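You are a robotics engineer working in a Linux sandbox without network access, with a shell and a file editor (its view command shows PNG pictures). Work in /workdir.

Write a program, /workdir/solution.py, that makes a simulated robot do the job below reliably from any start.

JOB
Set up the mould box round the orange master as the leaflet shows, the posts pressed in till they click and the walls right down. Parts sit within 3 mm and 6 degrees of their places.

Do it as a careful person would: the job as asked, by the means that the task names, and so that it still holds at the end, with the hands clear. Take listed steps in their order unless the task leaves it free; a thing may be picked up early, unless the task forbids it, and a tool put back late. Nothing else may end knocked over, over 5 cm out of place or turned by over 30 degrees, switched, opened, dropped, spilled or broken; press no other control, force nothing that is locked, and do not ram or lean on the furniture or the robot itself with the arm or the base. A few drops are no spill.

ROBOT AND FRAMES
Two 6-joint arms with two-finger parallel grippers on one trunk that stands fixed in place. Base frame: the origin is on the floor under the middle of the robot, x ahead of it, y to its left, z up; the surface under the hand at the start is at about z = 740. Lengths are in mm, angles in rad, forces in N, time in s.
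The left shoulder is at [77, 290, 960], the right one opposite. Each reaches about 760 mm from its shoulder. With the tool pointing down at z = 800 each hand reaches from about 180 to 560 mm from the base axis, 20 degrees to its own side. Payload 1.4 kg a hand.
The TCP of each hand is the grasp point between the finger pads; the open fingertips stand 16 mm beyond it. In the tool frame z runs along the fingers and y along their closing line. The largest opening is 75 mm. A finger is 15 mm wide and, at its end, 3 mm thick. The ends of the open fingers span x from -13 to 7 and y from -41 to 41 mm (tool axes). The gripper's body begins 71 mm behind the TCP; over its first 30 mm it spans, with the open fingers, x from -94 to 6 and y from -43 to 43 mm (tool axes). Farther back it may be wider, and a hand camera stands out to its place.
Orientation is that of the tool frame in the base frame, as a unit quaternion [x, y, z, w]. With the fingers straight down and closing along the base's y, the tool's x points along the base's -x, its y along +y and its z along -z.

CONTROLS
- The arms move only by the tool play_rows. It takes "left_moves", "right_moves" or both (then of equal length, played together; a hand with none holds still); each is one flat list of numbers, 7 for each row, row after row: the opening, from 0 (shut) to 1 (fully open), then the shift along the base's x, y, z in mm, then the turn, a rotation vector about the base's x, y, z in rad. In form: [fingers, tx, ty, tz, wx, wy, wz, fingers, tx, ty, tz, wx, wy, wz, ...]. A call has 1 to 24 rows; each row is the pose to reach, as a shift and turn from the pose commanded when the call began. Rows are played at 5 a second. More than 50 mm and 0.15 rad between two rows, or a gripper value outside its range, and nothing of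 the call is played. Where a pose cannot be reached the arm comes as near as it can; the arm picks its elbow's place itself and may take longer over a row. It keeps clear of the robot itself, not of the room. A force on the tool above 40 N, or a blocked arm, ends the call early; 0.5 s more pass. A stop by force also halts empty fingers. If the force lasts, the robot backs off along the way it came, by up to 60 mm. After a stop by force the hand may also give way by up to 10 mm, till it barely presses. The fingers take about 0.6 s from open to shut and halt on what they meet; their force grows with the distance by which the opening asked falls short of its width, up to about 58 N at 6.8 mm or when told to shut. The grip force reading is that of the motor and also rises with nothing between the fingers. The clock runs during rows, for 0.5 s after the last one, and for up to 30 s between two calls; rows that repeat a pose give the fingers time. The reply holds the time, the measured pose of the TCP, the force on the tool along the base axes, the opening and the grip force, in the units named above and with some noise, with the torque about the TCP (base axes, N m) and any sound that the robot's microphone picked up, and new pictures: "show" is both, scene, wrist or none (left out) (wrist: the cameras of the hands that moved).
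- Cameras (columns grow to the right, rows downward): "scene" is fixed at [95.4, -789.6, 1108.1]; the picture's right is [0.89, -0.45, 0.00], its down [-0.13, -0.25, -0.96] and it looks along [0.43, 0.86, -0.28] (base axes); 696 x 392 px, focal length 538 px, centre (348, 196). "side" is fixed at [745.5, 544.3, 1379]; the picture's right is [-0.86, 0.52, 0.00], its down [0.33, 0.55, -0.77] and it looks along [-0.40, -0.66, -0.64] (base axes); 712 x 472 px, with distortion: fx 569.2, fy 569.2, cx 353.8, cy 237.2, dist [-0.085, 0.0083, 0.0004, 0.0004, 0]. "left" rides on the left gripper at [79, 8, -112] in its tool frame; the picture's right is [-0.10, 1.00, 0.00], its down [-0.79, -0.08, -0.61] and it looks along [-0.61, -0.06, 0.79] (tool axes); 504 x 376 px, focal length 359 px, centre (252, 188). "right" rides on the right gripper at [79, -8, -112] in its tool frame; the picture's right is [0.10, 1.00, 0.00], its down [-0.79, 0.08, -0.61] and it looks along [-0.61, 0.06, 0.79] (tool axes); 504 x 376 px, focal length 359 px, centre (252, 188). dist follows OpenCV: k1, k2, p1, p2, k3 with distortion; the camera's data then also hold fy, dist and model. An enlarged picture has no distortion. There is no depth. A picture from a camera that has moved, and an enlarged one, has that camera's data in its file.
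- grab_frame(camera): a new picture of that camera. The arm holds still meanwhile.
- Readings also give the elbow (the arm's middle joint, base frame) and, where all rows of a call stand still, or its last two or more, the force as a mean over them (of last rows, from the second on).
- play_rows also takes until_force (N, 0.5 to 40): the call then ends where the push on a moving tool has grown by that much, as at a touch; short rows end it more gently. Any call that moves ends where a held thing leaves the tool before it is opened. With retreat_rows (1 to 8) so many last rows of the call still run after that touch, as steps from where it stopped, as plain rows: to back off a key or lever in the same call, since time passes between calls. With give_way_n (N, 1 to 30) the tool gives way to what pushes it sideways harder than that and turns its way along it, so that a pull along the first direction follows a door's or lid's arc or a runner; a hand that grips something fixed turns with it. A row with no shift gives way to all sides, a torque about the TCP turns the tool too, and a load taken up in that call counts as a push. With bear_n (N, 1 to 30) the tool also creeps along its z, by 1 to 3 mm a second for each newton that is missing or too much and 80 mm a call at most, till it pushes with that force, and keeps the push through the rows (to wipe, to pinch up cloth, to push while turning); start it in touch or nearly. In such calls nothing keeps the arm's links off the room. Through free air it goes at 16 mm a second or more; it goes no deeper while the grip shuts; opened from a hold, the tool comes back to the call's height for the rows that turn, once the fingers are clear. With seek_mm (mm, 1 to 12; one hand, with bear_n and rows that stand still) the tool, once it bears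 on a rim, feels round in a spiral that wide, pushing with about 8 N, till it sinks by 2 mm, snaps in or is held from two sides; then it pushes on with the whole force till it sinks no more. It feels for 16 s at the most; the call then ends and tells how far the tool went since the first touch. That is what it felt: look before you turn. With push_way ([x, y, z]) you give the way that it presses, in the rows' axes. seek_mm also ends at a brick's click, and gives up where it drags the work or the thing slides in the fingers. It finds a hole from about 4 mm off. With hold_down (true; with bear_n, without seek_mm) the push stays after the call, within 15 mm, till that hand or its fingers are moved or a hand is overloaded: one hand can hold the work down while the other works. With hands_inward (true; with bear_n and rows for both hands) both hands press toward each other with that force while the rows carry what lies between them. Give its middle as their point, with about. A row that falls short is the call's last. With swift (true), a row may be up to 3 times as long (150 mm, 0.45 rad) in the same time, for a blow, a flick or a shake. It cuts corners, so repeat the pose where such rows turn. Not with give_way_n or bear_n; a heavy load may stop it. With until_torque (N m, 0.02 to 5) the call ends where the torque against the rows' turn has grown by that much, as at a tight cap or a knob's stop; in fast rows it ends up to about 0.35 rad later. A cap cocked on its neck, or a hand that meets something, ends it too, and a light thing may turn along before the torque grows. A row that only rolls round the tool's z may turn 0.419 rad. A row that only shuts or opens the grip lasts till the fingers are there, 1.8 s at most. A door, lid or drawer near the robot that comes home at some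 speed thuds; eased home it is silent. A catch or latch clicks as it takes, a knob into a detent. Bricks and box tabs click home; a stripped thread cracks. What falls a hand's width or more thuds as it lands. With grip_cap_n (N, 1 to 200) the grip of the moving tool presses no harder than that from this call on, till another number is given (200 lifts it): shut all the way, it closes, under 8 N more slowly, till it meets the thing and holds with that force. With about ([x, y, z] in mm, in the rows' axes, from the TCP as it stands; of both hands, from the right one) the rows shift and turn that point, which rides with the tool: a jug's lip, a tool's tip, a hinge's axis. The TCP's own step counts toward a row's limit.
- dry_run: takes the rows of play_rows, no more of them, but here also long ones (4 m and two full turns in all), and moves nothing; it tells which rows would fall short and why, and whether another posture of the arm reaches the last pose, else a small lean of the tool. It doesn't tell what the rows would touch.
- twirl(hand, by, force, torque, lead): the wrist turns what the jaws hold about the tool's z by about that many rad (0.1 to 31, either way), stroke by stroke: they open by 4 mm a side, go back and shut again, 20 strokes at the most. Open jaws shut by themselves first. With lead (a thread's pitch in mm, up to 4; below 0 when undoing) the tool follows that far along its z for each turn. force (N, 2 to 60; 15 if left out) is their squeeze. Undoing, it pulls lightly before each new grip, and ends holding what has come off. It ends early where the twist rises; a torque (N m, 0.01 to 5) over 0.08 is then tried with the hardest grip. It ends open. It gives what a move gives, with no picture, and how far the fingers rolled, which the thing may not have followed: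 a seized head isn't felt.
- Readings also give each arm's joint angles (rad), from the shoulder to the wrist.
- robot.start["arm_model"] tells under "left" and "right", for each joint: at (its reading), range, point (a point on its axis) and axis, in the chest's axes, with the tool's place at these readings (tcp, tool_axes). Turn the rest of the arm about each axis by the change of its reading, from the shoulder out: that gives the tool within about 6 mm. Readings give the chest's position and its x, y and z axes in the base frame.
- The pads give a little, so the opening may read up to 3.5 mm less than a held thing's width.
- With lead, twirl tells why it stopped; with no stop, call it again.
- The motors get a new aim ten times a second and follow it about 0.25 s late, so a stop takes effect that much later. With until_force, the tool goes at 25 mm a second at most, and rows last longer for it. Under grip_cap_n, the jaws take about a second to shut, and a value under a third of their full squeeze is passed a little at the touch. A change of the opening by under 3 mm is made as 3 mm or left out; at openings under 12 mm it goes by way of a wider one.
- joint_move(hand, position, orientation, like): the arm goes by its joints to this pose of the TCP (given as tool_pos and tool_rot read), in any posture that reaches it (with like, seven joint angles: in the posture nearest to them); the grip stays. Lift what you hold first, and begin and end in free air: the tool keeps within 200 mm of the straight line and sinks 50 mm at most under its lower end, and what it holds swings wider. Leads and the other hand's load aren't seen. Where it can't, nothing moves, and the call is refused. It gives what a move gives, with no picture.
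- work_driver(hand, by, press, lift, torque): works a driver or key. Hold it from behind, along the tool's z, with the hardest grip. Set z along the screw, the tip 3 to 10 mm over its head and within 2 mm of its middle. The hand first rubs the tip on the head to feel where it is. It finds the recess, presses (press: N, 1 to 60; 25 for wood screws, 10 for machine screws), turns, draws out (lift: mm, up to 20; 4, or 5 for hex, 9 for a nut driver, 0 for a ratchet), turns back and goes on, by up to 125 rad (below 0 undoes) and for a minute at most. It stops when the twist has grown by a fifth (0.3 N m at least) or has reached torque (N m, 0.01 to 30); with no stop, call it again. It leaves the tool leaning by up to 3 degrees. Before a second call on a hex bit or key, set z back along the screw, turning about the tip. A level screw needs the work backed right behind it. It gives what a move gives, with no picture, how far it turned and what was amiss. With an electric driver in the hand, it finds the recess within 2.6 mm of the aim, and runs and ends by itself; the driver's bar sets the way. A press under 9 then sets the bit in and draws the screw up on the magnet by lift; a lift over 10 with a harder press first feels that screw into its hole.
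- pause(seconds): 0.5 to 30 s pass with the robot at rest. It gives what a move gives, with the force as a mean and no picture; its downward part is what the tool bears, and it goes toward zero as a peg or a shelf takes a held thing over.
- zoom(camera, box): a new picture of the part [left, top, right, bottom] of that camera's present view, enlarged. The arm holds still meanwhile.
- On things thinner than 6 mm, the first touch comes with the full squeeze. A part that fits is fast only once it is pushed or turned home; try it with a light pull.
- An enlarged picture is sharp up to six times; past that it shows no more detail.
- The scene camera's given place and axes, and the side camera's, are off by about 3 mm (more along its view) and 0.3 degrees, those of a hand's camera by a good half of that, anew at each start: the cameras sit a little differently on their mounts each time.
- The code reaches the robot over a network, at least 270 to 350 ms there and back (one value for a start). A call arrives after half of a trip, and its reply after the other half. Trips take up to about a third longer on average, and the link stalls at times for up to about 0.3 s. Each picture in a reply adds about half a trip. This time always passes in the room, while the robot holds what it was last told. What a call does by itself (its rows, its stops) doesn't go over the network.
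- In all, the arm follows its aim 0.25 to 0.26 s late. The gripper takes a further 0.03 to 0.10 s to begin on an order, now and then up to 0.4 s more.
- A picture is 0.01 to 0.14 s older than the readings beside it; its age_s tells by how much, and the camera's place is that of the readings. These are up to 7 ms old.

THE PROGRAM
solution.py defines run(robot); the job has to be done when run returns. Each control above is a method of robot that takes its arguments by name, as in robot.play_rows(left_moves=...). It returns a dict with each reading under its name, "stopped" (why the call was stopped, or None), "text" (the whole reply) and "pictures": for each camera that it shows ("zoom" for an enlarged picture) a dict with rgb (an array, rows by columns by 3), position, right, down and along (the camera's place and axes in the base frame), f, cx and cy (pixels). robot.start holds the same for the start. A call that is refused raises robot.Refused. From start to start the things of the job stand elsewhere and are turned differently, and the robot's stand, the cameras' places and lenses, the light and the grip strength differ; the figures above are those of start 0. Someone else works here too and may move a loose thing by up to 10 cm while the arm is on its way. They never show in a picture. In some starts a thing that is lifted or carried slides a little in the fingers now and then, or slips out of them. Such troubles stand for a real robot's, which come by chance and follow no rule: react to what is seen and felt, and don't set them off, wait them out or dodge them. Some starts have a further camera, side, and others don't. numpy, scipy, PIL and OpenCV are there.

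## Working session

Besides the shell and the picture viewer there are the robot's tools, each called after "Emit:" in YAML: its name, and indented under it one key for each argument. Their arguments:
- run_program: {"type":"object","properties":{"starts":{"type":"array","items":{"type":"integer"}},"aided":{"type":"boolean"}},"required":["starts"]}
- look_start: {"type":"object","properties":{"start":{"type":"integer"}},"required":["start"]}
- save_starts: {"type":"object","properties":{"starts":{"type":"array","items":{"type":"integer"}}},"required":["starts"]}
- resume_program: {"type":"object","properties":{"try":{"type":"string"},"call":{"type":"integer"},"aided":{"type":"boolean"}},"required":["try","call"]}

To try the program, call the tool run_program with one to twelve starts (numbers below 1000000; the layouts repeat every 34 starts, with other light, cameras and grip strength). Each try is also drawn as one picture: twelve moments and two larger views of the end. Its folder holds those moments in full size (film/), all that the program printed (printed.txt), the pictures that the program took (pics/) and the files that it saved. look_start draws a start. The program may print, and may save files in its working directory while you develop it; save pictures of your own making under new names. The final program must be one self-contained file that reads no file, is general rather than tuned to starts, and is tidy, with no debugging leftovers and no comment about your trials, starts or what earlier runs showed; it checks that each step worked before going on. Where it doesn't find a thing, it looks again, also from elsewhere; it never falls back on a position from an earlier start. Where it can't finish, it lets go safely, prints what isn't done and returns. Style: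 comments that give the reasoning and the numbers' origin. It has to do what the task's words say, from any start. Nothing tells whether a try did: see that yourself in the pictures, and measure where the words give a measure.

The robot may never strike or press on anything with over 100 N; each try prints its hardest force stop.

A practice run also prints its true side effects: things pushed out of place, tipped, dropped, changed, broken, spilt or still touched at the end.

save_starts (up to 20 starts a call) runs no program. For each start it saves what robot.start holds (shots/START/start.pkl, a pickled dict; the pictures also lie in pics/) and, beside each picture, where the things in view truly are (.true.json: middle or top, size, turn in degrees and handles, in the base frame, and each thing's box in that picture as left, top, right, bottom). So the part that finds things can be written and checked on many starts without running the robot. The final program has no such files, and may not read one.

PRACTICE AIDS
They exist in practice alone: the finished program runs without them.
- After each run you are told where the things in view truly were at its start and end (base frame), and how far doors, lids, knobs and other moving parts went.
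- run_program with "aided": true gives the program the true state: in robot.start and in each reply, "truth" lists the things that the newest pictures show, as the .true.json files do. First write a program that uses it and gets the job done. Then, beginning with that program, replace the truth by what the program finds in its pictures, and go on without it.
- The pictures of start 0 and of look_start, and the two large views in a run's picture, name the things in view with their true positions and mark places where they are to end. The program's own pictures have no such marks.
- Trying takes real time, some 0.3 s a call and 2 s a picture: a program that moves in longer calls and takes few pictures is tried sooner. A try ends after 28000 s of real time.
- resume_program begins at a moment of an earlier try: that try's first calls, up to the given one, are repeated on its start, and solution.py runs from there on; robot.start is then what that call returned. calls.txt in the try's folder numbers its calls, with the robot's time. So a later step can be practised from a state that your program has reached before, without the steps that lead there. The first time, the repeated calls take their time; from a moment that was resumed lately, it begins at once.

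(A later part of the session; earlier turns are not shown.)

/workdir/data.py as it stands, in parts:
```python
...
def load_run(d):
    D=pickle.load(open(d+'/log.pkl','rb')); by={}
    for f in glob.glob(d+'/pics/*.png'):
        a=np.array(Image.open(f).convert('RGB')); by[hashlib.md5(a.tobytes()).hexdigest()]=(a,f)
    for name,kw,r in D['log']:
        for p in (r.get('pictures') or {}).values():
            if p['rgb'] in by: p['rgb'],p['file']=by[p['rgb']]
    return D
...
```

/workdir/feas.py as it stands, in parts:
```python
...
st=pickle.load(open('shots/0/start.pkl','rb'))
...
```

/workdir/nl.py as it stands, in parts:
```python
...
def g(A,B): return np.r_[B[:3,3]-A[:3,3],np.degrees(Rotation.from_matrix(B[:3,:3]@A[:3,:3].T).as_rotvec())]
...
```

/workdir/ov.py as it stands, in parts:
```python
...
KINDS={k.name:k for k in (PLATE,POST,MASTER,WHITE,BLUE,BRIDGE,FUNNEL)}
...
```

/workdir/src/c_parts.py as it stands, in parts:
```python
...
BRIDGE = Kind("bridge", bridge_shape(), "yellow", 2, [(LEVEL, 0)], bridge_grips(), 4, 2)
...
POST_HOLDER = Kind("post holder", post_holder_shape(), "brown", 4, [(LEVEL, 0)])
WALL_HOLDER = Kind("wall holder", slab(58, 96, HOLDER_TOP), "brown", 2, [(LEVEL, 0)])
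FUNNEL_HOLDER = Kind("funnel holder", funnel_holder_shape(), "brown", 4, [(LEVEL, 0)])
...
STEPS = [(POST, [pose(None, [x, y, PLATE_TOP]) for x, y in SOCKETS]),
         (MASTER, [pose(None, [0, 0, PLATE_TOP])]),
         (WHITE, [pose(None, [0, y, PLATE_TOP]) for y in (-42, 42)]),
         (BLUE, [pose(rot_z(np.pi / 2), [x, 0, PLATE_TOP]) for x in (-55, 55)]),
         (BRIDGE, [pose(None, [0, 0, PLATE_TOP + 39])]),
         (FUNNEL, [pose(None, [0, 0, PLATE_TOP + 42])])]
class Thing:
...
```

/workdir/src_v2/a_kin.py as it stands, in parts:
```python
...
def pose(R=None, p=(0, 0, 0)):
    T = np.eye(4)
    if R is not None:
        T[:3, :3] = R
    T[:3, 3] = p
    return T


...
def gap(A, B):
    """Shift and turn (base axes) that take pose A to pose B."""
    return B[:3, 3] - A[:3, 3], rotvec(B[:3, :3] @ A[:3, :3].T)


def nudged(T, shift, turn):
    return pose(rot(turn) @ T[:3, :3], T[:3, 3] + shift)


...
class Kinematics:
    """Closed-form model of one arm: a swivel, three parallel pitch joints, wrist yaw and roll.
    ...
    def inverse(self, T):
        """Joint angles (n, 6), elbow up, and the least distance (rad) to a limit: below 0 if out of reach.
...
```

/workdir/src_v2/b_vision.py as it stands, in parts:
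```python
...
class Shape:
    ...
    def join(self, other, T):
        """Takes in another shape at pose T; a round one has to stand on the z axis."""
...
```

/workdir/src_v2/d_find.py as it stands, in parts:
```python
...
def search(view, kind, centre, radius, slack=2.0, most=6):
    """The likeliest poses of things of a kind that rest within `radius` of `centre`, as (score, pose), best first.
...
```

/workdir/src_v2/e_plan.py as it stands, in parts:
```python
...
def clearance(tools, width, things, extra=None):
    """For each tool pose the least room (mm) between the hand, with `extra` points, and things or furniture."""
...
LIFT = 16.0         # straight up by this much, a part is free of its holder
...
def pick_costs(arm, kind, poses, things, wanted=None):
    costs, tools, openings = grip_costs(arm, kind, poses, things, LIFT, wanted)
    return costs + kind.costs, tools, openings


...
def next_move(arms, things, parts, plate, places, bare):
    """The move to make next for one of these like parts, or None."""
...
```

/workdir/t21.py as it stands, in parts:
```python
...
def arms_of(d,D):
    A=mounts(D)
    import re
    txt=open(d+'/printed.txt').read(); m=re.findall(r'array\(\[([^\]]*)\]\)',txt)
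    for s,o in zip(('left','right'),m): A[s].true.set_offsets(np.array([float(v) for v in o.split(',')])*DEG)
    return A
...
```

```bash
cd /workdir && python3 st.py runs/016_start8[1238] | cut -c1-200; python3 nl.py runs/016_start81 170 300 | grep -v plate | cut -c1-170
```

```text
runs/016_start81
  177 post       l c 3.1 t48 P tries 1 hov 2 cams [2] [-0.  -0.  -0.9] [0.71 0.72 0.64 0.72] ok 0.69 [-0.  -0.4  1.3]
  207 post       l c 3.1 t48 P tries 1 hov 3 cams [1, 2] [-0.5 -0.9 -0.3] [0.77 0.67 0.66 0.65] ok 0.76 [-0.  -0.3  1.1]
  247 post       l c 3.1 t48 P tries 1 hov 2 cams [1, 2] [-0.1 -0.3 -1. ] [0.77 0.71 0.66 0.73] ok 0.74 [-0.1 -0.3  1.4]
  281 post       l c 3.1 t48 P tries 1 hov 2 cams [1, 2] [-0.4 -0.2  0.4] [0.8  0.64 0.65 0.67] ok 0.78 [0.2 0.1 1.1]
  317 post       l c 3.1 t48 P tries 1 hov 3 cams [1, 2] [ 0.3 -0.5 -1. ] [0.73 0.7  0.68 0.72] ok 0.72 [-0.1 -0.2  1.3]
  352 post       l c 3.1 t48 P tries 1 hov 2 cams [1, 2] [-0.4 -1.   0.5] [0.75 0.71 0.66 0.64] ok 0.77 [0.3 0.1 1.1]
  389 post       l c 3.1 t48 P tries 1 hov 3 cams [1, 2] [-0.4 -0.3 -1. ] [0.67 0.69 0.67 0.71] ok 0.69 [-0.1  0.1  1.3]
  429 post       l c 3.1 t48 P tries 0 hov 0 cams [1]   TROUBLE the left arm stopped: stopped in row 12 (left hand): the arm TROUBLE the plate isn't where it was TROUBLE the base plate isn't seen
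runs/016_start82
  196 post       l c 1.9 t12 P tries 1 hov 2 cams [2] [-0.  -0.4 -0.8] [0.58 0.69 0.76 0.76] ok 0.72 [-0.   0.  -0.1]
  226 post       l c 5.7 t64 P tries 1 hov 2 cams [2] [ 1.2 -0.8  1. ] [0.75 0.66 0.69 0.69] ok 0.73 [0.8 0.1 0.7]
  263 post       l c 1.4 t 0 P tries 1 hov 3 cams [1, 2] [-0.2 -0.2 -0.3] [0.75 0.58 0.71 0.7 ] ok 0.74 [-0.   0.1  0.1]
  300 post       l c 3.8 t54 P tries 1 hov 2 cams [2] [ 0.6 -0.2  0.4] [0.78 0.7  0.64 0.66] ok 0.73 [0.  0.  1.1]
  334 post       l c 1.4 t 0 P tries 0 hov 0 cams [1]  ok 0.78 [0.1 0.6 1.4]
  349 post       l c 6.2 t90 T tries 0 hov 0 cams []  
  368 post       l c 4.5 t54 P tries 2 hov 4 cams [2] [ 0.8 -1.  -0.8] [ 0.2 -0.9  0. ] [0.73 0.78 0.68 0.72] ok 0.78 [ 0.5 -0.1  1. ]
  414 post       l c 1.4 t 0 P tries 0 hov 0 cams [1]  ok 0.75 [-0.  0.  1.]
  429 master     l c 1.9 t20 P tries 1 hov 1 cams [2] [ 0.2  0.1 -0.2] [0.61 0.71 0.76 0.77] ok 0.75 [-0.1  0.4 -0. ]
  458 white wall r c 2.3 t12 P tries 1 hov 2 cams [2] [ 0.7 -0.1  0.3] [0.73 0.65 0.67 0.69] ok 0.92 [ 0.  -0.2 -0.2]
  495 white wall r c 2.7 t12 P tries 1 hov 1 cams [2] [ 0.3  0.2 -0.3] [0.66 0.71 0.69 0.65] ok 0.91 [ 0.  -0.3 -0.1]
  528 blue wall  r c 2.0 t12 P tries 1 hov 1 cams [2] [-0.2  0.2 -0.2] [0.62 0.56 0.63 0.68] ok 0.74 [ 0.1 -0.2 -0.2]
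  560 blue wall  r c 3.1 t36 P tries 1 hov 2 cams [2] [-0.1  0.   0.5] [0.52 0.59 0.64 0.66] ok 0.73 [-1.3  3.7 -1.7] TROUBLE the blue wall didn't stay in its place
  666 blue wall  l c 2.2 t12 P tries 1 hov 1 cams [2] [0.3 0.6 0.1] [0.59 0.58 0.62 0.67] ok 0.69 [-0.2  0.3 -0.6]
  697 bridge     l c11.6 t30 P tries 1 hov 2 cams [2] [-0.2  0.4 -0.8] [0.61 0.79 0.61 0.68] ok 0.87 [-0.5  0.9  0.8]
  734 funnel     l c 1.6 t10 P tries 0 hov 0 cams []   TROUBLE the left arm stopped: stopped in row 7 (left hand): the held
  815 funnel     l c 1.5 t10 P tries 1 hov 1 cams [2] [-0.1  0.3  0.3] [0.67 0.58 0.54 0.63] ok 0.77 [-1.7  0.7  1. ]
runs/016_start83
  219 post       l c 2.1 t12 P tries 1 hov 1 cams [2] [ 0.5  0.3 -0. ] [0.68 0.81 0.79 0.81] ok 0.71 [-0.  -0.2  0.1]
  248 post       l c 1.5 t 0 P tries 1 hov 1 cams [2] [-0.3 -0.6  0.4] [0.78 0.7  0.75 0.75] ok 0.81 [-0.  -0.   0.1]
  276 post       l c 4.9 t90 T tries 0 hov 0 cams []  
  296 post       l c 3.4 t54 P tries 2 hov 3 cams [2] [-0.3 -0.3  0.9] [ 0.3 -0.5  0.3] [0.8  0.71 0.74 0.71] ok 0.84 [-0.3 -0.2  1.3]
  336 post       l c 1.4 t 0 P tries 1 hov 2 cams [1, 2] [0.5 0.  0.3] [0.81 0.62 0.63 0.75] ok 0.69 [ 0.3 -0.1  0.1]
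  369 post       l c 4.7 t90 T tries 0 hov 0 cams []   TROUBLE the left arm stopped: stopped in row 6 (left hand): the held
  538 post       l c 4.7 t90 T tries 0 hov 0 cams []  
  557 post       l c 3.3 t54 P tries 1 hov 2 cams [2] [ 0.3 -1.   0.7] [0.82 0.71 0.73 0.73] ok 0.80 [-0.1 -0.2  1.2]
  592 post       l c 1.4 t 0 P tries 0 hov 0 cams [1]  ok 0.82 [0.3 0.3 1.4]
  608 master     l c 2.5 t36 P tries 1 hov 1 cams [2] [-0.9 -0.8 -0.3] [0.66 0.61 0.64 0.71] ok 0.78 [-0.6  0.5 -0.2]
  638 white wall r c 2.3 t12 P tries 1 hov 2 cams [2] [-0.1 -0.3 -0.6] [0.64 0.66 0.69 0.63] ok 0.90 [ 0.  -0.5 -0.2]
  680 white wall r c 1.9 t 0 P tries 1 hov 2 cams [2] [-1.1 -0.  -0.2] [0.6  0.66 0.67 0.67] ok 0.93 [-0.  -0.  -0.2]
  720 blue wall  r c 2.0 t12 P tries 1 hov 2 cams [2] [ 0.1 -0.3  0.1] [0.54 0.63 0.65 0.69] ok 0.71 [-0.2  0.1  0.2]
  759 blue wall  r c 2.0 t12 P tries 1 hov 2 cams [2] [-0.1  0.7  0.1] [0.58 0.52 0.62 0.66] ok 0.83 [-0.1 -0.2 -0.1]
  796 bridge     r c 3.3 t42 P tries 1 hov 2 cams [2] [ 0.   0.2 -0.3] [0.48 0.74 0.6  0.65] ok 0.77 [-0.2 -0.4  0.8]
  832 funnel     l c 3.1 t43 P tries 1 hov 1 cams [2] [ 0.4 -1.   0.3] [0.63 0.67 0.61 0.67] ok 0.71 [-0.2  1.1  1.1]
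runs/016_start88
  237 post       l c 2.7 t36 P tries 1 hov 2 cams [2] [ 0.8  0.2 -0.2] [0.67 0.85 0.74 0.73] ok 0.76 [ 0.1  0.2 -0.2]
  270 post       l c 2.0 t12 P tries 1 hov 1 cams [2] [-0.   0.1 -0.8] [0.78 0.72 0.7  0.71] ok 0.82 [0.  0.  0.1]
  299 post       l c 4.7 t64 P tries 0 hov 0 cams []   TROUBLE the left arm stopped: stopped in row 5 (left hand): the held
  520 post       l c 5.8 t90 T tries 0 hov 0 cams []  
  539 post       r c 3.4 t54 P tries 0 hov 0 cams []   TROUBLE the right arm stopped: stopped in row 7 (right hand): the he
  784 post       r c 3.5 t54 P tries 1 hov 2 cams [2] [0.1 0.8 1.2] [0.8  0.64 0.64 0.66] ok 0.81 [ 0.3 -0.1  1.2]
  818 post       r c 1.7 t12 P tries 0 hov 0 cams [1]  ok 0.90 [-0.4 -0.   1. ]
  834 post       l c 4.9 t90 T tries 0 hov 0 cams []  
  857 post       l c 3.6 t59 P tries 1 hov 3 cams [2] [-0.1 -1.   0.4] [0.68 0.6  0.58 0.71] ok 0.63 [ 0.1 -0.1  1.3]
  898 post       l c 1.4 t 0 P tries 0 hov 0 cams [1]  ok 0.78 [-0.1  0.1  1. ]
  915 master     l c 2.7 t43 P tries 2 hov 7 cams [2] [ 0.6 -0.8 -0.3] [ 1.1  1.8 -0.7] [0.7  0.69 0.62 0.7 ] ok 0.81 [ 0.1  1.7 -1. ]
  975 white wall r c 4.1 t48 P tries 1 hov 2 cams [2] [-1.  -0.4 -0.4] [0.67 0.65 0.81 0.66] ok 0.91 [ 0.3 -0.1 -0.2]
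 1010 white wall r c 6.3 t24 P tries 1 hov 1 cams [2] [-0.2 -0.3 -0.5] [0.6  0.63 0.73 0.59] ok 0.93 [-0.1 -0.  -0.1]
 1043 blue wall  r c 2.2 t24 P tries 1 hov 1 cams [2] [1.  0.2 0.8] [0.64 0.57 0.69 0.66] ok 0.72 [ 0.1  0.4 -0.3]
 1076 blue wall  r c19.6 t39 P tries 1 hov 1 cams [2] [0.2 0.7 0.3] [0.61 0.66 0.73 0.65] ok 0.86 [-0.2 -0.3 -0.1]
 1109 bridge     l c 2.6 t15 P tries 1 hov 1 cams [2] [-0.5  1.4 -0.5] [0.65 0.8  0.72 0.64] ok 0.79 [0.3 0.6 0.6]
 1139 funnel     l c 1.8 t20 P tries 1 hov 2 cams [2] [ 0.1 -0.8  0.2] [0.6  0.57 0.63 0.64] ok 0.76 [-1.1  1.1  0.9]
177 move post left 3.1 tilt 48 [ 55. -42.]
181 take left post [-0.7 -3.4  0.3 -0.  -0.  -0.5] 38.0
183 near 0.83 [-1.2  1.2  1.1]
185 landed [ 0.4  0.1 -0.   0.   0.3  0.4]
186 gripped 19.2 [ 0.1 -0.6 -0.1 -0.   0.4  0.3]
191 held post 0.75 [-1.   0.   2.  -0.9  0.1 -0.4]
191 joint post [0.8  0.76 0.71] 2 [-0.7  0.2  0.2  0.   0.  -0.1] ERR [-0.   0.6 -0. ]
194 held post 0.65 [ 1.5  1.2 -0.4  0.2  0.3  0.4]
194 joint post [0.66 0.68 0.66 0.72] 2 [ 0.2 -0.1 -0.1  0.   0.1 -0.3] ERR [ 0.1 -0.8 -0.1]
194 hover [-2.8 -0.2 -0.9  0.3  0.3 -0.5]
197 held post 0.69 [-1.  -1.1 -0.6  0.1 -0.1 -0.2]
197 joint post [0.71 0.72 0.64 0.72] 2 [ 0.2 -0.1 -0.1  0.1  0.1 -0.2] ERR [-0.  -0.  -0.9]
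197 hover [-0.4 -0.7 -0.6  0.1  0.2 -0.2]
198 sunk0 [-0.7 -0.8  4.5  0.1  0.3 -0.1]
199 press 2 [-0.8 -0.5 -0.6 -0.2  0.1 -0.1] [0.6, 0.0, 3.2] []
201 held post 0.63 [ 0.4  0.4 -0.8 -0.3 -0.  -0.2]
201 joint post [0.69 0.62 0.64 0.73] 2 [ 0.4 -0.2 -0.3  0.1  0.1 -0.1] ERR [ 0.5 -0.2 -1. ]
201 sunk [ 0.1 -0.   0.9  0.  -0.2  0.5]
207 joint post [0.69 0.66 0.79 0.72] 2 [-0.  -0.5  0.4  0.3 -0.   0.6] ERR [ 0.2 -0.4 -0.4]
207 placed post 0.69 [-0.  -0.4  1.3  0.2  0.   0.6]
207 move post left 3.1 tilt 48 [ 55. -42.]
210 joint post [0.63 0.79] 1 [ 0.3 -0.6 -0.1 -0.4 -0.3 -1.2] ERR [ 0.2 -0.  -0.3]
210 take left post [ 2.5  0.1 -1.9 -0.2 -0.3 -0.8] 38.0
212 near 0.72 [-3.8 -1.5  0.3]
213 landed [ 0.7 -0.9  1.8  0.1 -0.4  0.1]
214 gripped 19.2 [ 1.3 -0.3  2.7 -0.3 -0.2 -0.1]
215 held post 0.70 [ 0.1  0.2  0.2 -0.   1.  -0.2]
215 joint post [0.7  0.61] 1 [-0.1  0.  -0.   0.1  0.3  0.1] ERR [ 1.1 -0.3 -0.9]
216 trouble the left arm stopped: stopped in row 10 (left hand): the arm was blocked; the commanded pose is now the measured one
225 held post 0.62 [ 1.5 -0.5  0.2 -0.4 -1.2 -0.3]
225 joint post [0.75 0.56 0.79 0.66] 2 [ 0.5 -0.2  0.1  0.1  0.2  0.2] ERR [-0.2 -0.7  0.3]
228 held post 0.69 [-1.4 -0.  -1.   0.3  0.2  0.4]
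228 joint post [0.73 0.68 0.64 0.68] 2 [-0.1 -0.   0.1 -0.  -0.  -0.3] ERR [-0.4 -1.3  0.2]
228 hover [-4.9 -0.2 -0.7  0.4  0.4 -0.7]
234 held post 0.70 [0.  0.6 0.2 0.1 0.1 0.2]
234 joint post [0.75 0.66 0.67 0.69] 2 [-0.1  0.1  0.1 -0.   0.1  0.2] ERR [-0.4 -1.   0.5]
234 hover [ 0.8  2.2  0.1  0.4 -0.1  0.1]
237 held post 0.70 [ 0.3 -0.3 -0.3  0.1 -0.2  0.1]
237 joint post [0.77 0.67 0.66 0.65] 2 [ 0.1 -0.   0.  -0.   0.   0.1] ERR [-0.5 -0.9 -0.3]
237 hover [-0.5  0.4 -0.1  0.1  0.   0.1]
238 sunk0 [-0.1 -0.7  2.6  0.2  0.2  0.1]
239 press 2 [-1.1  0.1 -0.4  0.1  0.3  0.1] [-0.4, 0.3, 4.7] []
241 held post 0.72 [-0.6  0.2  0.9 -0.6 -0.1 -0.4]
241 joint post [0.78 0.66 0.66 0.71] 2 [-0.   0.   0.  -0.   0.   0.1] ERR [ 0.3 -0.2  0.1]
241 sunk [-0.2 -0.2  1.1  0.2  0.1  1.1]
247 joint post [0.76 0.69 0.72 0.69] 2 [-0.1 -0.2  0.   0.1  0.2  1. ] ERR [-0.9 -0.3 -0. ]
247 placed post 0.76 [-0.  -0.3  1.1  0.1  0.2  1. ]
247 move post left 3.1 tilt 48 [ 55. -42.]
251 joint post [0.81 0.76] 1 [-0.1 -0.1  1.1 -0.2 -0.4 -0. ] ERR [-1.4  0.4  0.7]
251 take left post [ 2.2 -0.3 -1.2 -0.5 -0.7 -0.2] 38.0
253 near 0.81 [-3.7 -1.2 -0. ]
255 landed [ 1.5 -1.2  0.6 -0.1 -0.  -0.1]
256 gripped 19.1 [ 0.5 -1.1 -0.1 -0.2  0.3 -0. ]
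261 held post 0.74 [-0.6  0.8  3.2 -0.5  0.6  0.7]
261 joint post [0.75 0.82 0.72] 2 [-1.   0.4  0.5 -0.   0.1  0.1] ERR [-0.5  0.6 -0.2]
264 held post 0.72 [-0.7 -0.5 -1.4 -0.3  0.  -0.7]
264 joint post [0.73 0.74 0.66 0.72] 2 [ 0.3 -0.1 -0.2  0.  -0.   0.1] ERR [ 0.3 -0.7 -0.4]
264 hover [-2.8 -0.6 -0.4 -0.3  0.3  0.5]
271 held post 0.74 [ 0.1  0.1  0.  -0.1  0.3 -0.2]
271 joint post [0.77 0.71 0.66 0.73] 2 [ 0.3 -0.1 -0.1  0.   0.1  0. ] ERR [-0.1 -0.3 -1. ]
271 hover [ 0.1  1.  -0.   0.4 -0.1 -0.1]
272 sunk0 [-0.9 -0.4  2.1  0.6  0.  -0.3]
273 press 2 [ 0.   0.3 -0.3  0.  -0.2 -0. ] [0.0, 0.2, 5.2] []
275 held post 0.61 [ 0.9  0.3 -0.7  0.  -0.1 -0.1]
275 joint post [0.68 0.61 0.64 0.71] 2 [ 0.5 -0.1 -0.2  0.2  0.1 -0. ] ERR [ 0.4 -0.1 -1.1]
275 sunk [ 0.   0.2  0.7  0.2 -0.2  0.3]
281 joint post [0.74 0.68 0.81 0.73] 2 [ 0.1 -0.5  0.4  0.3  0.  -0.1] ERR [ 0.2 -0.3 -0.3]
281 placed post 0.74 [-0.1 -0.3  1.4  0.3  0.1 -0.1]
281 move post left 3.1 tilt 48 [ 55. -42.]
284 joint post [0.64 0.79] 1 [ 0.5 -0.8 -0.5 -0.5 -0.1 -2. ] ERR [ 0.5 -0.3 -0.7]
284 take left post [ 1.8 -1.  -2.5 -0.3  0.  -1.6] 38.0
286 near 0.70 [-3.7 -0.9  1. ]
288 landed [-0.8 -0.4  1.   0.4 -0.   0.5]
289 gripped 19.3 [-1.6 -0.3  0.4  0.5  0.2  0.4]
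290 held post 0.77 [-0.2  0.2 -0.3 -0.6  1.3  0.4]
290 joint post [0.75 0.62] 1 [-0.   0.1 -0.   0.1  0.2  0.4] ERR [ 1.  -0.9 -1.1]
291 trouble the left arm stopped: stopped in row 10 (left hand): the arm was blocked; the commanded pose is now the measured one
300 held post 0.63 [ 1.  -0.3  0.2  0.2 -1.3 -0.2]
300 joint post [0.82 0.52 0.84 0.68] 2 [ 0.6 -0.2 -0.1 -0.1 -0.1  0.3] ERR [ 0.  -0.6  0.2]
```

```bash
cd /workdir && cat > t22.py <<'E'
from data import *
import sys
for d in sorted(glob.glob('runs/01[1-6]_start*')):
    if not os.path.exists(d+'/log.pkl'): continue
    D=pickle.load(open(d+'/log.pkl','rb')); st=D['log'][0][2]
    cmd={}
    for i,(name,kw,r) in enumerate(D['log']):
        if name=='play_rows' and r.get('stopped'):
            s='left' if 'left_moves' in kw else 'right'; M=np.array(kw[s+'_moves']).reshape(-1,7)
            import re; row=int(re.search(r'row (\d+)',r['stopped']).group(1))
            j=i-1
            while s+'_tool_pos' not in D['log'][j][2]: j-=1
            p=D['log'][j][2]
            print(d[5:],i,r['stopped'][15:60],'| row',row,'/',len(M),'shift',M[row-1,1:4].round(0),'turn %.2f'%np.linalg.norm(M[row-1,4:]),'from',p[s+'_tool_pos'],'to',r[s+'_tool_pos'],'F',r[s+'_wrist_force'],[l for l in r['text'].split('\n') if 'heard' in l])
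print(np.array(st['arm_model']['left']['range']))
E
python3 t22.py
```

```text
011_start59 201 4 (left hand): the arm was blocked; the comma | row 4 / 6 shift [ -6.   4. -13.] turn 0.03 from [434.5, 39.9, 797.6] to [437.1, 36.3, 801.2] F [0.5, -0.9, 3.3] []
011_start65 197 6 (left hand): the arm was blocked; the comma | row 6 / 6 shift [-12.   8. -12.] turn 0.05 from [465.2, -6.9, 797.8] to [469.6, -9.2, 804.8] F [-0.7, 1.3, 6.6] []
014_start78 298 5 (left hand): the held thing left the tool;  | row 5 / 24 shift [-9.  4. 87.] turn 0.08 from [361.4, 128.5, 782.1] to [358.3, 129.8, 871.8] F [2.6, -1.3, -1.3] []
015_start76 207 8 (left hand): the held thing left the tool;  | row 8 / 8 shift [ 3. -0. 22.] turn 0.01 from [351.9, 272.4, 758.3] to [353.2, 273.0, 774.8] F [-1.3, -0.1, -1.6] []
015_start76 487 4 (left hand): the held thing left the tool;  | row 4 / 4 shift [ -0.   0. -28.] turn 0.00 from [319.2, 196.9, 813.9] to [317.0, 197.6, 784.5] F [-1.8, 1.2, 1.3] []
016_start81 216 10 (left hand): the arm was blocked; the comm | row 10 / 10 shift [-64.  36. -85.] turn 0.29 from [605.1, -0.5, 805.8] to [604.5, 0.9, 805.4] F [-1.2, 1.5, 4.5] []
016_start81 291 10 (left hand): the arm was blocked; the comm | row 10 / 10 shift [-65.  38. -94.] turn 0.30 from [607.8, -0.6, 808.2] to [607.0, 0.3, 807.4] F [-1.9, 1.4, 3.7] []
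016_start81 362 11 (left hand): the arm was blocked; the comm | row 11 / 11 shift [-68.  37. -93.] turn 0.31 from [607.5, -0.3, 808.2] to [606.5, 0.6, 807.5] F [-1.7, 1.2, 3.6] []
016_start81 438 12 (left hand): the arm was blocked; the comm | row 12 / 12 shift [-66.  35. -84.] turn 0.27 from [604.9, 0.6, 807.7] to [603.8, 1.2, 806.5] F [1.2, 1.3, 2.5] ['heard: snap']
016_start82 746 7 (left hand): the held thing left the tool;  | row 7 / 22 shift [ -2. -78.  87.] turn 0.10 from [535.3, 431.1, 797.5] to [537.9, 372.0, 892.1] F [-0.5, 0.2, -0.6] []
016_start83 381 6 (left hand): the held thing left the tool;  | row 6 / 7 shift [ 7. -1. 24.] turn 0.02 from [338.6, 234.8, 766.7] to [339.4, 235.3, 782.6] F [-1.8, 0.1, -1.1] []
016_start88 312 5 (left hand): the held thing left the tool;  | row 5 / 24 shift [ 10. -10.  92.] turn 0.18 from [349.4, 179.5, 778.5] to [359.3, 170.8, 874.0] F [0.7, 0.4, -0.6] []
016_start88 550 7 (right hand): the held thing left the tool; | row 7 / 24 shift [ 9. -1. 94.] turn 0.33 from [304.4, -102.4, 784.1] to [309.8, -104.4, 880.0] F [-1.1, -0.4, -2.2] []
[[-2.58  3.02]
 [-1.54  2.06]
 [ 0.    0.  ]
 [ 0.03  3.05]
 [-1.54  1.54]
 [ 0.03  3.11]
 [-2.06  2.06]]
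```

```bash
cd /workdir && cat > t23.py <<'E'
from data import *
import re
# commanded pose vs measured, around presses
def track(d):
    D=pickle.load(open(d+'/log.pkl','rb')); st=D['log'][0][2]; out=[]
    K={s:Kinematics(st,s) for s in('left','right')}
    def meas(r,s): return pose(Rotation.from_quat(r[s+'_tool_rot']).as_matrix(),r[s+'_tool_pos'])
    cmd={s:meas(st,s) for s in K}
    for i,(name,kw,r) in enumerate(D['log']):
        if name=='joint_move' and 'refused' not in r: cmd[kw['hand']]=pose(Rotation.from_quat(kw['orientation']).as_matrix(),kw['position'])
        if name=='play_rows':
            s='left' if 'left_moves' in kw else 'right'; M=np.array(kw[s+'_moves']).reshape(-1,7)
            row=int(re.search(r'row (\d+)',r['stopped']).group(1)) if r.get('stopped') else len(M)
            C=nudged(cmd[s],M[row-1,1:4],M[row-1,4:]); q=np.array(r[s+'_joint angles'])[Kinematics.USED]
            sh,tu=gap(meas(r,s),C); dq=K[s].inverse(C)[0][0]-q
            if np.linalg.norm(sh)>40: out.append((np.linalg.norm(sh),d[5:],i,sh.round(0),'%.2f'%np.linalg.norm(tu),dq.round(3),r[s+'_wrist_force'],'STOP' if r['stopped'] else '','snap' in r['text']))
            cmd[s]=meas(r,s) if r.get('stopped') else C
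    return out
O=[]
for d in sorted(glob.glob('runs/01[1-6]_start*')):
    if os.path.exists(d+'/log.pkl'): O+=track(d)
O.sort(key=lambda o:-o[0])
for o in O[:28]: print('%.0f'%o[0],*o[1:])
sn=np.array([o[6][2] for o in O if o[-1] and not o[-2]]); print(len(sn),np.sort(sn))
ns=np.array([o[6][2] for o in O if not o[-1] and not o[-2]]); print(len(ns),np.sort(ns))
E
python3 t23.py
```

```text
151 011_start65 197 [ -84.   60. -110.] 0.40 [-0.    0.2   0.11  0.1  -0.05  0.  ] [-0.7, 1.3, 6.6] STOP False
124 011_start65 196 [-68.  50. -91.] 0.33 [-0.    0.16  0.09  0.08 -0.04  0.  ] [-1.2, 1.3, 26.7]  False
119 016_start81 438 [-67.  34. -93.] 0.32 [ 0.01  0.09  0.07  0.17 -0.01  0.01] [1.2, 1.3, 2.5] STOP True
119 016_start81 291 [-65.  36. -93.] 0.32 [-0.    0.09  0.07  0.16 -0.02 -0.  ] [-1.9, 1.4, 3.7] STOP False
118 016_start81 216 [-66.  34. -92.] 0.32 [ 0.    0.09  0.06  0.17 -0.03 -0.01] [-1.2, 1.5, 4.5] STOP False
118 016_start81 362 [-65.  35. -92.] 0.32 [ 0.    0.08  0.07  0.17 -0.02 -0.01] [-1.7, 1.2, 3.6] STOP False
117 011_start59 201 [-56.  40. -95.] 0.27 [-0.    0.19  0.1  -0.01  0.01  0.01] [0.5, -0.9, 3.3] STOP False
115 016_start80 204 [-59.  50. -84.] 0.33 [-0.    0.11  0.06  0.14 -0.04 -0.01] [-2.5, 2.6, 16.6]  True
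113 016_start90 238 [-62.  47. -81.] 0.32 [ 0.    0.11  0.06  0.15 -0.04 -0.  ] [-1.5, 1.3, 15.5]  True
112 016_start85 255 [-72.  33. -79.] 0.31 [-0.    0.11  0.07  0.13 -0.03  0.  ] [0.1, 0.4, 17.7]  True
110 011_start65 195 [-59.  44. -81.] 0.29 [-0.    0.14  0.08  0.07 -0.03  0.  ] [0.3, 0.0, 23.7]  False
99 016_start88 264 [-55.  38. -74.] 0.28 [-0.    0.1   0.06  0.11 -0.05  0.  ] [0.9, -0.1, 13.8]  True
99 016_start81 439 [ 34. -23.  90.] 0.24 [ 0.   -0.1  -0.06 -0.07 -0.01  0.01] [-1.3, 0.3, -13.0]  False
97 011_start59 200 [-47.  32. -79.] 0.23 [-0.    0.15  0.08 -0.01  0.01  0.01] [1.7, 0.5, 28.2]  False
93 011_start53 194 [-20.  28. -86.] 0.15 [-0.    0.16  0.07 -0.11  0.08  0.  ] [1.2, -0.3, 30.4]  False
93 016_start85 254 [-57.  26. -68.] 0.26 [-0.    0.1   0.04  0.11 -0.03 -0.01] [-2.9, 1.2, 14.5]  False
91 011_start65 194 [-48.  36. -69.] 0.24 [-0.    0.11  0.07  0.07 -0.03  0.  ] [-2.8, 2.1, 18.1]  False
91 016_start90 237 [-48.  36. -68.] 0.25 [-0.    0.09  0.06  0.11 -0.04 -0.  ] [0.7, -1.7, 13.5]  False
90 016_start84 252 [-55.  24. -67.] 0.24 [ 0.    0.11  0.06  0.08 -0.    0.  ] [-4.7, 2.4, 15.9]  True
89 013_start40 222 [-37. -36. -72.] 0.26 [ 0.    0.09  0.05  0.08  0.14 -0.01] [-1.5, 0.0, 12.8]  True
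88 011_start53 193 [-21.  26. -82.] 0.14 [ 0.    0.15  0.07 -0.1   0.06  0.  ] [0.3, -0.3, 29.0]  False
88 014_start79 164 [-49.  28. -68.] 0.24 [-0.    0.12  0.05  0.06 -0.04 -0.  ] [-2.3, 2.4, 17.6]  True
88 015_start70 194 [-31.  37. -73.] 0.23 [-0.    0.1   0.06  0.04  0.1   0.01] [-3.3, 2.9, 16.7]  True
87 011_start59 199 [-40.  28. -72.] 0.20 [-0.    0.14  0.07 -0.01  0.01  0.01] [-2.4, 1.7, 25.1]  False
87 016_start84 313 [-47. -34. -65.] 0.24 [ 0.    0.1   0.05  0.09  0.03 -0.  ] [-1.2, -3.1, 15.9]  True
86 016_start87 221 [-42.  40. -64.] 0.23 [-0.    0.1   0.07  0.06  0.02 -0.  ] [0.0, -1.0, 19.0]  True
86 014_start70 183 [-30.  40. -71.] 0.23 [-0.    0.11  0.04  0.06  0.12 -0.  ] [0.4, -0.5, 14.9]  True
86 016_start81 441 [ 30. -20.  78.] 0.20 [-0.   -0.08 -0.09 -0.03 -0.01  0.01] [-0.4, 0.8, -12.8]  False
95 [12.8 13.3 13.5 13.8 14.2 14.3 14.4 14.4 14.5 14.6 14.7 14.8 14.9 14.9 14.9 15.  15.  15.  15.1 15.1 15.2 15.2 15.2 15.3 15.3 15.4 15.4 15.5 15.5 15.5 15.5 15.6 15.6 15.7 15.7 15.7 15.8
 15.8 15.8 15.8 15.9 15.9 15.9 15.9 15.9 16.1 16.1 16.2 16.2 16.2 16.3 16.4 16.4 16.5 16.6 16.6 16.6 16.7 16.7 16.7 16.7 16.7 16.7 16.8 16.8 16.8 16.9 16.9 16.9 16.9 17.  17.  17.  17.
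 17.  17.1 17.1 17.1 17.1 17.2 17.2 17.4 17.5 17.6 17.6 17.6 17.7 17.9 18.2 18.2 19.  19.  19.2 19.2 20.8]
110 [-13.  -12.8 -12.3 -12.2  -6.6  -0.3   0.5   1.2   4.1   7.3   8.    8.4   8.5   9.3   9.4   9.5   9.6   9.8   9.9  10.   10.6  10.7  10.8  10.9  10.9  11.1  11.5  11.8  11.8  11.9  12.
  12.   12.1  12.1  12.2  12.3  12.4  12.4  12.4  12.5  12.6  12.6  12.6  12.7  12.7  12.7  12.7  12.7  12.7  12.8  12.8  12.8  12.8  12.9  12.9  12.9  13.   13.   13.1  13.2  13.2  13.2
  13.2  13.3  13.3  13.3  13.3  13.4  13.5  13.6  13.6  13.7  13.7  13.7  13.8  13.8  13.8  13.8  14.1  14.1  14.2  14.3  14.4  14.5  14.5  14.5  14.6  14.6  14.6  14.6  14.7  14.8  15.
  15.   15.4  15.8  15.9  16.1  16.5  17.2  18.1  21.1  22.2  23.7  25.1  25.7  26.7  28.2  29.   30.4]
```

```bash
cd /workdir && cat > t24.py <<'E'
from t21 import *
KINDS.update({k.name:k for k in (POST_HOLDER,WALL_HOLDER,FUNNEL_HOLDER)})
for d in sys.argv[1:]:
    D=load_run(d); A=arms_of(d,D); arms=list(A.values())
    for n in [n for n in D['notes'] if n[1]=='things'][:4]:
        things=[Thing(KINDS[k],T) for k,T in n[2]]
        b=[t for t in things if t.kind is BRIDGE][0]; plate=things[0]; others=[t for t in things if t is not b]
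        print(d,n[0],b.T[:3,3],'yaw %.0f'%np.degrees(np.arctan2(b.T[1,0],b.T[0,0])),[(t.kind.name[:8],t.T[:2,3].round(0)) for t in things if 'holder' in t.kind.name])
        for a in arms:
            tools=(b.T@BRIDGE.turns[:,None]@BRIDGE.holds[None]).reshape(-1,4,4); q,m=a.solve(tools); r=tools.copy(); r[:,2,3]+=LIFT; m=np.minimum(m,a.solve(r)[1])
            ok=np.flatnonzero(m>-0.0)
            if not len(ok): continue
            room=[clearance(tools[i:i+1],min(75,BRIDGE.widths[i%len(BRIDGE.holds)]+8),others)[0] for i in ok]
            o=np.argsort(-np.minimum(np.array(room)/30,m[ok]))[:4]
            c=pick_costs(a,BRIDGE,[b.T],others)[0][0]
            print('  ',a.side,'picks',np.isfinite(c).sum(),[('w%d m%.2f room%.1f yaw%.2f'%(BRIDGE.widths[ok[i]%len(BRIDGE.holds)],m[ok[i]],room[i],q[ok[i],4]-np.pi/2),np.round(BRIDGE.holds[ok[i]%len(BRIDGE.holds)][:3,2],2)) for i in o])
        m=next_move(arms,things,[b],plate,STEPS[4][1],lambda s,r:True); print('   move',m and (m.cost,m.place is not None))
E
OMP_NUM_THREADS=1 python3 t24.py runs/016_start80 runs/016_start89; python3 nl.py runs/016_start82 585 600 | cut -c1-160
```

```text
runs/016_start80 142 [ 729.73 -241.23  736.76] yaw 54 [('wall hol', array([ 526., -203.])), ('post hol', array([554., 156.])), ('funnel h', array([613., 260.]))]
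   right picks 0 [('w44 m0.03 room-0.9 yaw-0.31', array([ 0.58, -0.33, -0.74])), ('w44 m0.25 room-0.9 yaw-0.33', array([ 0.58, -0.33, -0.74])), ('w57 m0.35 room-1.1 yaw-0.18', array([ 0.5 , -0.45, -0.74])), ('w57 m0.15 room-1.1 yaw-0.15', array([ 0.5 , -0.45, -0.74]))]
   move None
runs/016_start80 589 [ 729.85 -242.38  737.6 ] yaw 54 [('wall hol', array([ 526., -203.])), ('post hol', array([553., 159.])), ('funnel h', array([613., 259.]))]
   right picks 0 [('w44 m0.03 room-0.1 yaw-0.31', array([ 0.58, -0.33, -0.74])), ('w44 m0.25 room-0.1 yaw-0.33', array([ 0.58, -0.33, -0.74])), ('w57 m0.15 room-0.3 yaw-0.15', array([ 0.5 , -0.45, -0.74])), ('w57 m0.35 room-0.3 yaw-0.18', array([ 0.5 , -0.45, -0.74]))]
   move None
runs/016_start80 643 [ 728.99 -241.34  737.16] yaw 54 [('wall hol', array([ 526., -203.])), ('post hol', array([553., 159.])), ('funnel h', array([613., 259.]))]
   right picks 0 [('w44 m0.04 room-0.5 yaw-0.31', array([ 0.58, -0.33, -0.74])), ('w44 m0.26 room-0.5 yaw-0.33', array([ 0.58, -0.33, -0.74])), ('w57 m0.16 room-0.7 yaw-0.15', array([ 0.5 , -0.45, -0.74])), ('w57 m0.36 room-0.7 yaw-0.18', array([ 0.5 , -0.45, -0.74]))]
   move None
runs/016_start80 697 [ 730.24 -240.19  736.3 ] yaw 54 [('wall hol', array([ 526., -203.])), ('post hol', array([553., 160.])), ('funnel h', array([613., 259.]))]
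   right picks 0 [('w44 m0.02 room-1.4 yaw-0.31', array([ 0.58, -0.33, -0.74])), ('w44 m0.25 room-1.4 yaw-0.33', array([ 0.58, -0.33, -0.74])), ('w57 m0.14 room-1.6 yaw-0.15', array([ 0.5 , -0.45, -0.74])), ('w57 m0.34 room-1.6 yaw-0.17', array([ 0.5 , -0.45, -0.74]))]
   move None
runs/016_start89 224 [647.   219.76 738.25] yaw 76 [('wall hol', array([ 438., -163.])), ('post hol', array([453., 232.])), ('funnel h', array([566., 303.]))]
   left picks 0 [('w44 m0.16 room0.6 yaw0.60', array([ 0.58, -0.33, -0.74])), ('w44 m0.17 room0.6 yaw0.58', array([ 0.58, -0.33, -0.74])), ('w44 m0.02 room0.6 yaw0.65', array([ 0.58, -0.33, -0.74])), ('w44 m0.14 room0.6 yaw0.61', array([ 0.58, -0.33, -0.74]))]
   move None
runs/016_start89 661 [646.97 220.08 738.59] yaw 76 [('wall hol', array([ 438., -163.])), ('post hol', array([456., 229.])), ('funnel h', array([566., 303.]))]
   left picks 0 [('w44 m0.17 room0.9 yaw0.58', array([ 0.58, -0.33, -0.74])), ('w44 m0.14 room0.9 yaw0.61', array([ 0.58, -0.33, -0.74])), ('w44 m0.17 room0.9 yaw0.60', array([ 0.58, -0.33, -0.74])), ('w44 m0.10 room0.9 yaw0.63', array([ 0.58, -0.33, -0.74]))]
   move None
runs/016_start89 721 [647.14 219.89 738.66] yaw 76 [('wall hol', array([ 438., -163.])), ('post hol', array([456., 228.])), ('funnel h', array([566., 303.]))]
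   left picks 4 [('w44 m0.14 room1.0 yaw0.61', array([ 0.58, -0.33, -0.74])), ('w44 m0.16 room1.0 yaw0.60', array([ 0.58, -0.33, -0.74])), ('w44 m0.17 room1.0 yaw0.58', array([ 0.58, -0.33, -0.74])), ('w44 m0.10 room1.0 yaw0.63', array([ 0.58, -0.33, -0.74]))]
   move (np.float64(13.908188264112258), True)
585 press 2 [-1.1  0.8 32.8 -0.2  0.2  0.2] [-3.9, -2.1, 0.3] []
587 plate r 0.68 [-1.6  0.3 -0.6 -0.1  0.1  0.4]
587 plate l 0.67 [ 1.7  1.7  2.3 -0.   0.4  0.6]
587 held blue wall 0.52 [ 0.9  0.3  1.   0.3 -0.3 -0.6]
587 joint blue wall [0.48 0.66 0.66 0.66] 2 [-0.2  0.1 -0.2 -0.1  0.1 -0. ] ERR [-0.1 -0.1  0.3]
587 sunk [ 0.2 -0.1 32.1  0.3 -0.2  0.1]
588 press 0 [-0.  -0.1 17.9  0.2  0.   0.1] [-0.4, -0.4, 2.7] []
589 press 3 [-1.  -0.9 -1.2 -0.3  0.1  0.4] [0.3, -0.7, 6.1] []
591 plate r 0.69 [-0.5 -0.2 -0.3 -0.   0.1 -0.1]
591 plate l 0.67 [3.6 1.4 2.8 0.1 0.3 0.2]
591 held blue wall 0.51 [-2.2 -0.4  1.5 -0.1 -0.  -0.3]
591 joint blue wall [0.51 0.69 0.67] 1 [-0.3  1.3 -0.4 -0.5 -0.2 -0.1] ERR [ 4. -0. -1.]
591 pressed [-1.   3.3 -1.1 -0.7 -0.2  0.7] False
597 plate r 0.64 [ 1.3  0.6  1.5  0.2 -0.2  0.1]
597 plate l 0.66 [4.1 1.5 3.1 0.1 0.2 0.3]
597 joint blue wall [0.73 0.65 0.66] 1 [-1.3  3.7 -1.7  1.5  0.  -0.4] ERR [ 3.3  0.5 -1.5]
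597 placed blue wall 0.73 [-1.3  3.7 -1.7  1.5  0.  -0.4]
597 trouble the blue wall didn't stay in its place
```

```bash
cd /workdir && cat > t25.py <<'E'
import pickle,glob,os,sys,numpy as np
from nl import g
for d in sorted(glob.glob(sys.argv[1])):
    if not os.path.exists(d+'/log.pkl'): continue
    D=pickle.load(open(d+'/log.pkl','rb')); k=0; ev=[]
    for n in D['notes']:
        if n[1]=='move': cur=n[2]; tilt=np.degrees(np.arccos(-n[5][2,2]))
        if n[1]=='gripped': k+=1; i0=n[0]
        if n[1]=='held':
            e=g(n[5],n[6])
            if np.linalg.norm(e[:3])>6 or np.linalg.norm(e[3:])>6: ev.append('#%d %s t%.0f +%d slide %s %.0fdeg'%(k,cur,tilt,n[0]-i0,e[:3].round(0),np.linalg.norm(e[3:])))
        if n[1]=='trouble' and 'held thing' in n[2]: ev.append('#%d %s t%.0f +%d OUT'%(k,cur,tilt,n[0]-i0))
        elif n[1]=='trouble' and ("isn't" in n[2] or 'otherwise' in n[2]): ev.append('#%d %s'%(k,n[2]))
    print(d[5:],k,' | '.join(ev))
E
python3 t25.py 'runs/01[4-6]_start*' | cut -c1-420
```

```text
014_start69 16 #16 funnel t36 +9 slide [-2. -1.  7.] 4deg
014_start70 13 #7 the master isn't under the hand | #7 the master isn't where it was | #12 blue wall t37 +15 slide [ 9. -0. -8.] 15deg | #13 bridge t42 +9 slide [-5. -0. -6.] 15deg | #13 bridge t42 +17 slide [-0. -0. -8.] 24deg | #13 bridge t42 +25 slide [ 0.  0. -8.] 25deg | #13 bridge t42 +33 slide [-0. -0. -8.] 25deg | #13 bridge t42 +41 slide [ 1.  0. -8.] 26deg | #13 bridge t42 +51 slide [ 0. -0. -8.] 26deg | #1
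014_start71 12 #12 blue wall t24 +10 slide [ 14.  -1. -18.] 24deg
014_start72 10 #6 the master isn't under the hand | #6 the master isn't where it was | #9 white wall t36 +3 slide [ 8.  0. -1.] 7deg | #9 white wall t36 +6 slide [5. 0. 6.] 7deg | #10 blue wall t24 +6 slide [11.  0.  9.] 30deg
014_start75 14 #5 the post isn't where it was | #5 the post lies otherwise than it did | #5 the post lies otherwise than it did
014_start76 2 #2 post t48 +6 slide [12. -1. 12.] 17deg | #2 the post isn't under the hand | #2 the post isn't under the hand | #2 the post isn't under the hand | #2 the post isn't under the hand
014_start78 6 #5 post t90 +3 OUT | #6 the post isn't under the hand | #6 the post isn't under the hand | #6 the post isn't under the hand
014_start79 12 #3 the post lies otherwise than it did | #5 the post lies otherwise than it did | #12 the blue wall isn't under the hand | #12 the blue wall isn't under the hand
015_start69 16 #13 blue wall t12 +17 slide [-7. -0.  6.] 3deg
015_start70 13 #11 blue wall t38 +19 slide [-4.  0.  6.] 8deg
015_start75 15 
015_start76 14 #2 post t42 +1 OUT | #4 post t0 +5 slide [-1. -1. 20.] 3deg | #7 post t90 +3 OUT | #13 blue wall t12 +21 slide [-12.  -0.  10.] 5deg | #14 blue wall t26 +19 slide [ 3.  0. -7.] 24deg | #14 blue wall t26 +24 slide [12.  0. -7.] 3deg
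016_start80 11 
016_start81 8 #8 the plate isn't where it was | #8 the base plate isn't seen
016_start82 17 #16 funnel t10 +2 OUT
016_start83 16 #6 post t90 +1 OUT
016_start84 17 
016_start85 16 #14 bridge t50 +4 slide [-9. -0. 24.] 8deg | #14 the bridge lies otherwise than it did
016_start86 13 
016_start87 14 
016_start88 17 #3 post t64 +2 OUT | #5 post t54 +2 OUT | #13 white wall t24 +5 slide [-2.  1.  6.] 0deg
016_start89 14 #13 bridge t42 +6 slide [ 5.  0. -4.] 2deg
016_start90 13 
016_start91 15 
```

```bash
cd /workdir && python3 nl.py runs/016_start85 655 700 | cut -c1-160; python3 - <<'E'
import pickle
D=pickle.load(open('runs/016_start85/log.pkl','rb'))
for i in range(660,684):
    n,kw,r=D['log'][i]; print(i,n,r.get('right_gripper_width'),r.get('right_tool_pos'),[(t['centre'],t['yaw'],t['tilt']) for t in r.get('truth') or [] if 'bridge' in t['name']])
E
```

```text
657 plate r 0.65 [ 0.7  1.1  2.2  0.2 -0.2  0. ]
657 plate l 0.68 [ 4.4  0.8  3.8 -0.1 -0.2  0.2]
657 joint blue wall [0.73 0.72 0.66 0.68] 2 [ 0.3 -0.1 -0.1 -0.  -0.4  0. ] ERR [-0.8 -0.1 -0.1]
657 placed blue wall 0.73 [ 0.3 -0.1 -0.1 -0.  -0.4  0. ]
657 move bridge left 18.9 tilt 50 None
662 take left bridge [ 2.2  0.4 -0.6  0.   0.   0. ] 75.0
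664 near 0.71 [-1.9 -1.4  0. ]
665 landed [ 1.  -0.5  0.6 -0.  -0.2 -0. ]
666 gripped 25.2 [-0.2  1.4 -0.1  0.2  0.2  0.1]
670 held bridge 0.72 [-8.6 -0.1 24.1  0.3  7.5 -0.4]
676 move bridge left 2.3 tilt 15 [0. 0.]
681 take left bridge [-6.8 10.2 -3.3 -0.   0.  -6.1] 44.0
681 trouble the bridge lies otherwise than it did
684 move bridge left 4.4 tilt 15 [0. 0.]
688 take left bridge [-0.4  1.7  5.1  0.  -0.   0.2] 44.0
690 near 0.83 [ 1.5 -1.   1.1]
691 landed [ 1.4 -0.6  1.7 -0.1 -0.2  0.2]
692 gripped 25.2 [ 0.6 -0.6  1.7 -0.  -0.1 -0. ]
699 plate l 0.68 [ 2.   1.8 -1.  -0.1  0.1  0.2]
699 plate r 0.66 [ 0.2  0.7 -2.2 -0.2 -0.2  0.3]
699 held bridge 0.73 [ 0.9  1.9  2.  -1.6 -0.1 -0.1]
699 joint bridge [0.72 0.78 0.7  0.65] 2 [-0.1  0.1  0.2  0.1 -0.   0. ] ERR [-0.2 -0.1  0.2]
660 grab_frame None None [([662.0, 43.0, 749.0], 82.0, 0)]
661 zoom None None [([662.0, 43.0, 749.0], 82.0, 0)]
662 zoom None None [([662.0, 43.0, 749.0], 82.0, 0)]
663 play_rows 74.5 [288.5, -439.3, 958.6] [([662.0, 43.0, 749.0], 82.0, 0)]
664 zoom None None [([662.0, 43.0, 749.0], 82.0, 0)]
665 play_rows 74.5 [288.4, -439.4, 958.5] [([662.0, 43.0, 749.0], 82.0, 0)]
666 play_rows 74.5 [288.3, -439.4, 958.5] [([704.0, 37.0, 749.0], 122.0, 1)]
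667 play_rows 74.5 [288.2, -439.4, 958.5] [([700.0, 38.0, 758.0], 122.0, 2)]
668 play_rows 74.5 [288.0, -439.3, 958.5] [([243.0, -28.0, 779.0], 77.0, 1)]
669 play_rows 74.5 [288.0, -439.3, 958.5] [([242.0, -28.0, 771.0], 77.0, 2)]
670 grab_frame None None [([242.0, -28.0, 771.0], 77.0, 2)]
671 play_rows 74.5 [287.7, -439.1, 958.5] [([245.0, -3.0, 760.0], 77.0, 6)]
672 play_rows 74.5 [287.7, -439.1, 958.5] [([247.0, -4.0, 763.0], 77.0, 7)]
673 play_rows 74.5 [287.6, -439.1, 958.5] [([247.0, -4.0, 759.0], 78.0, 7)]
674 play_rows 74.5 [287.6, -439.1, 958.5] [([247.0, -4.0, 758.0], 78.0, 7)]
675 play_rows 74.5 [287.5, -439.1, 958.5] [([243.0, -2.0, 749.0], 75.0, 0)]
676 play_rows 74.5 [287.5, -439.0, 958.5] [([243.0, -2.0, 749.0], 75.0, 0)]
677 play_rows 74.5 [287.3, -439.0, 958.6] [([243.0, -2.0, 749.0], 75.0, 0)]
678 play_rows 74.5 [287.3, -439.0, 958.6] [([243.0, -2.0, 749.0], 75.0, 0)]
679 grab_frame None None [([243.0, -2.0, 749.0], 75.0, 0)]
680 zoom None None [([243.0, -2.0, 749.0], 75.0, 0)]
681 zoom None None [([243.0, -2.0, 749.0], 75.0, 0)]
682 play_rows 74.5 [287.3, -439.0, 958.6] [([243.0, -2.0, 749.0], 75.0, 0)]
683 play_rows 74.5 [287.2, -439.0, 958.6] [([243.0, -2.0, 749.0], 75.0, 0)]
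```

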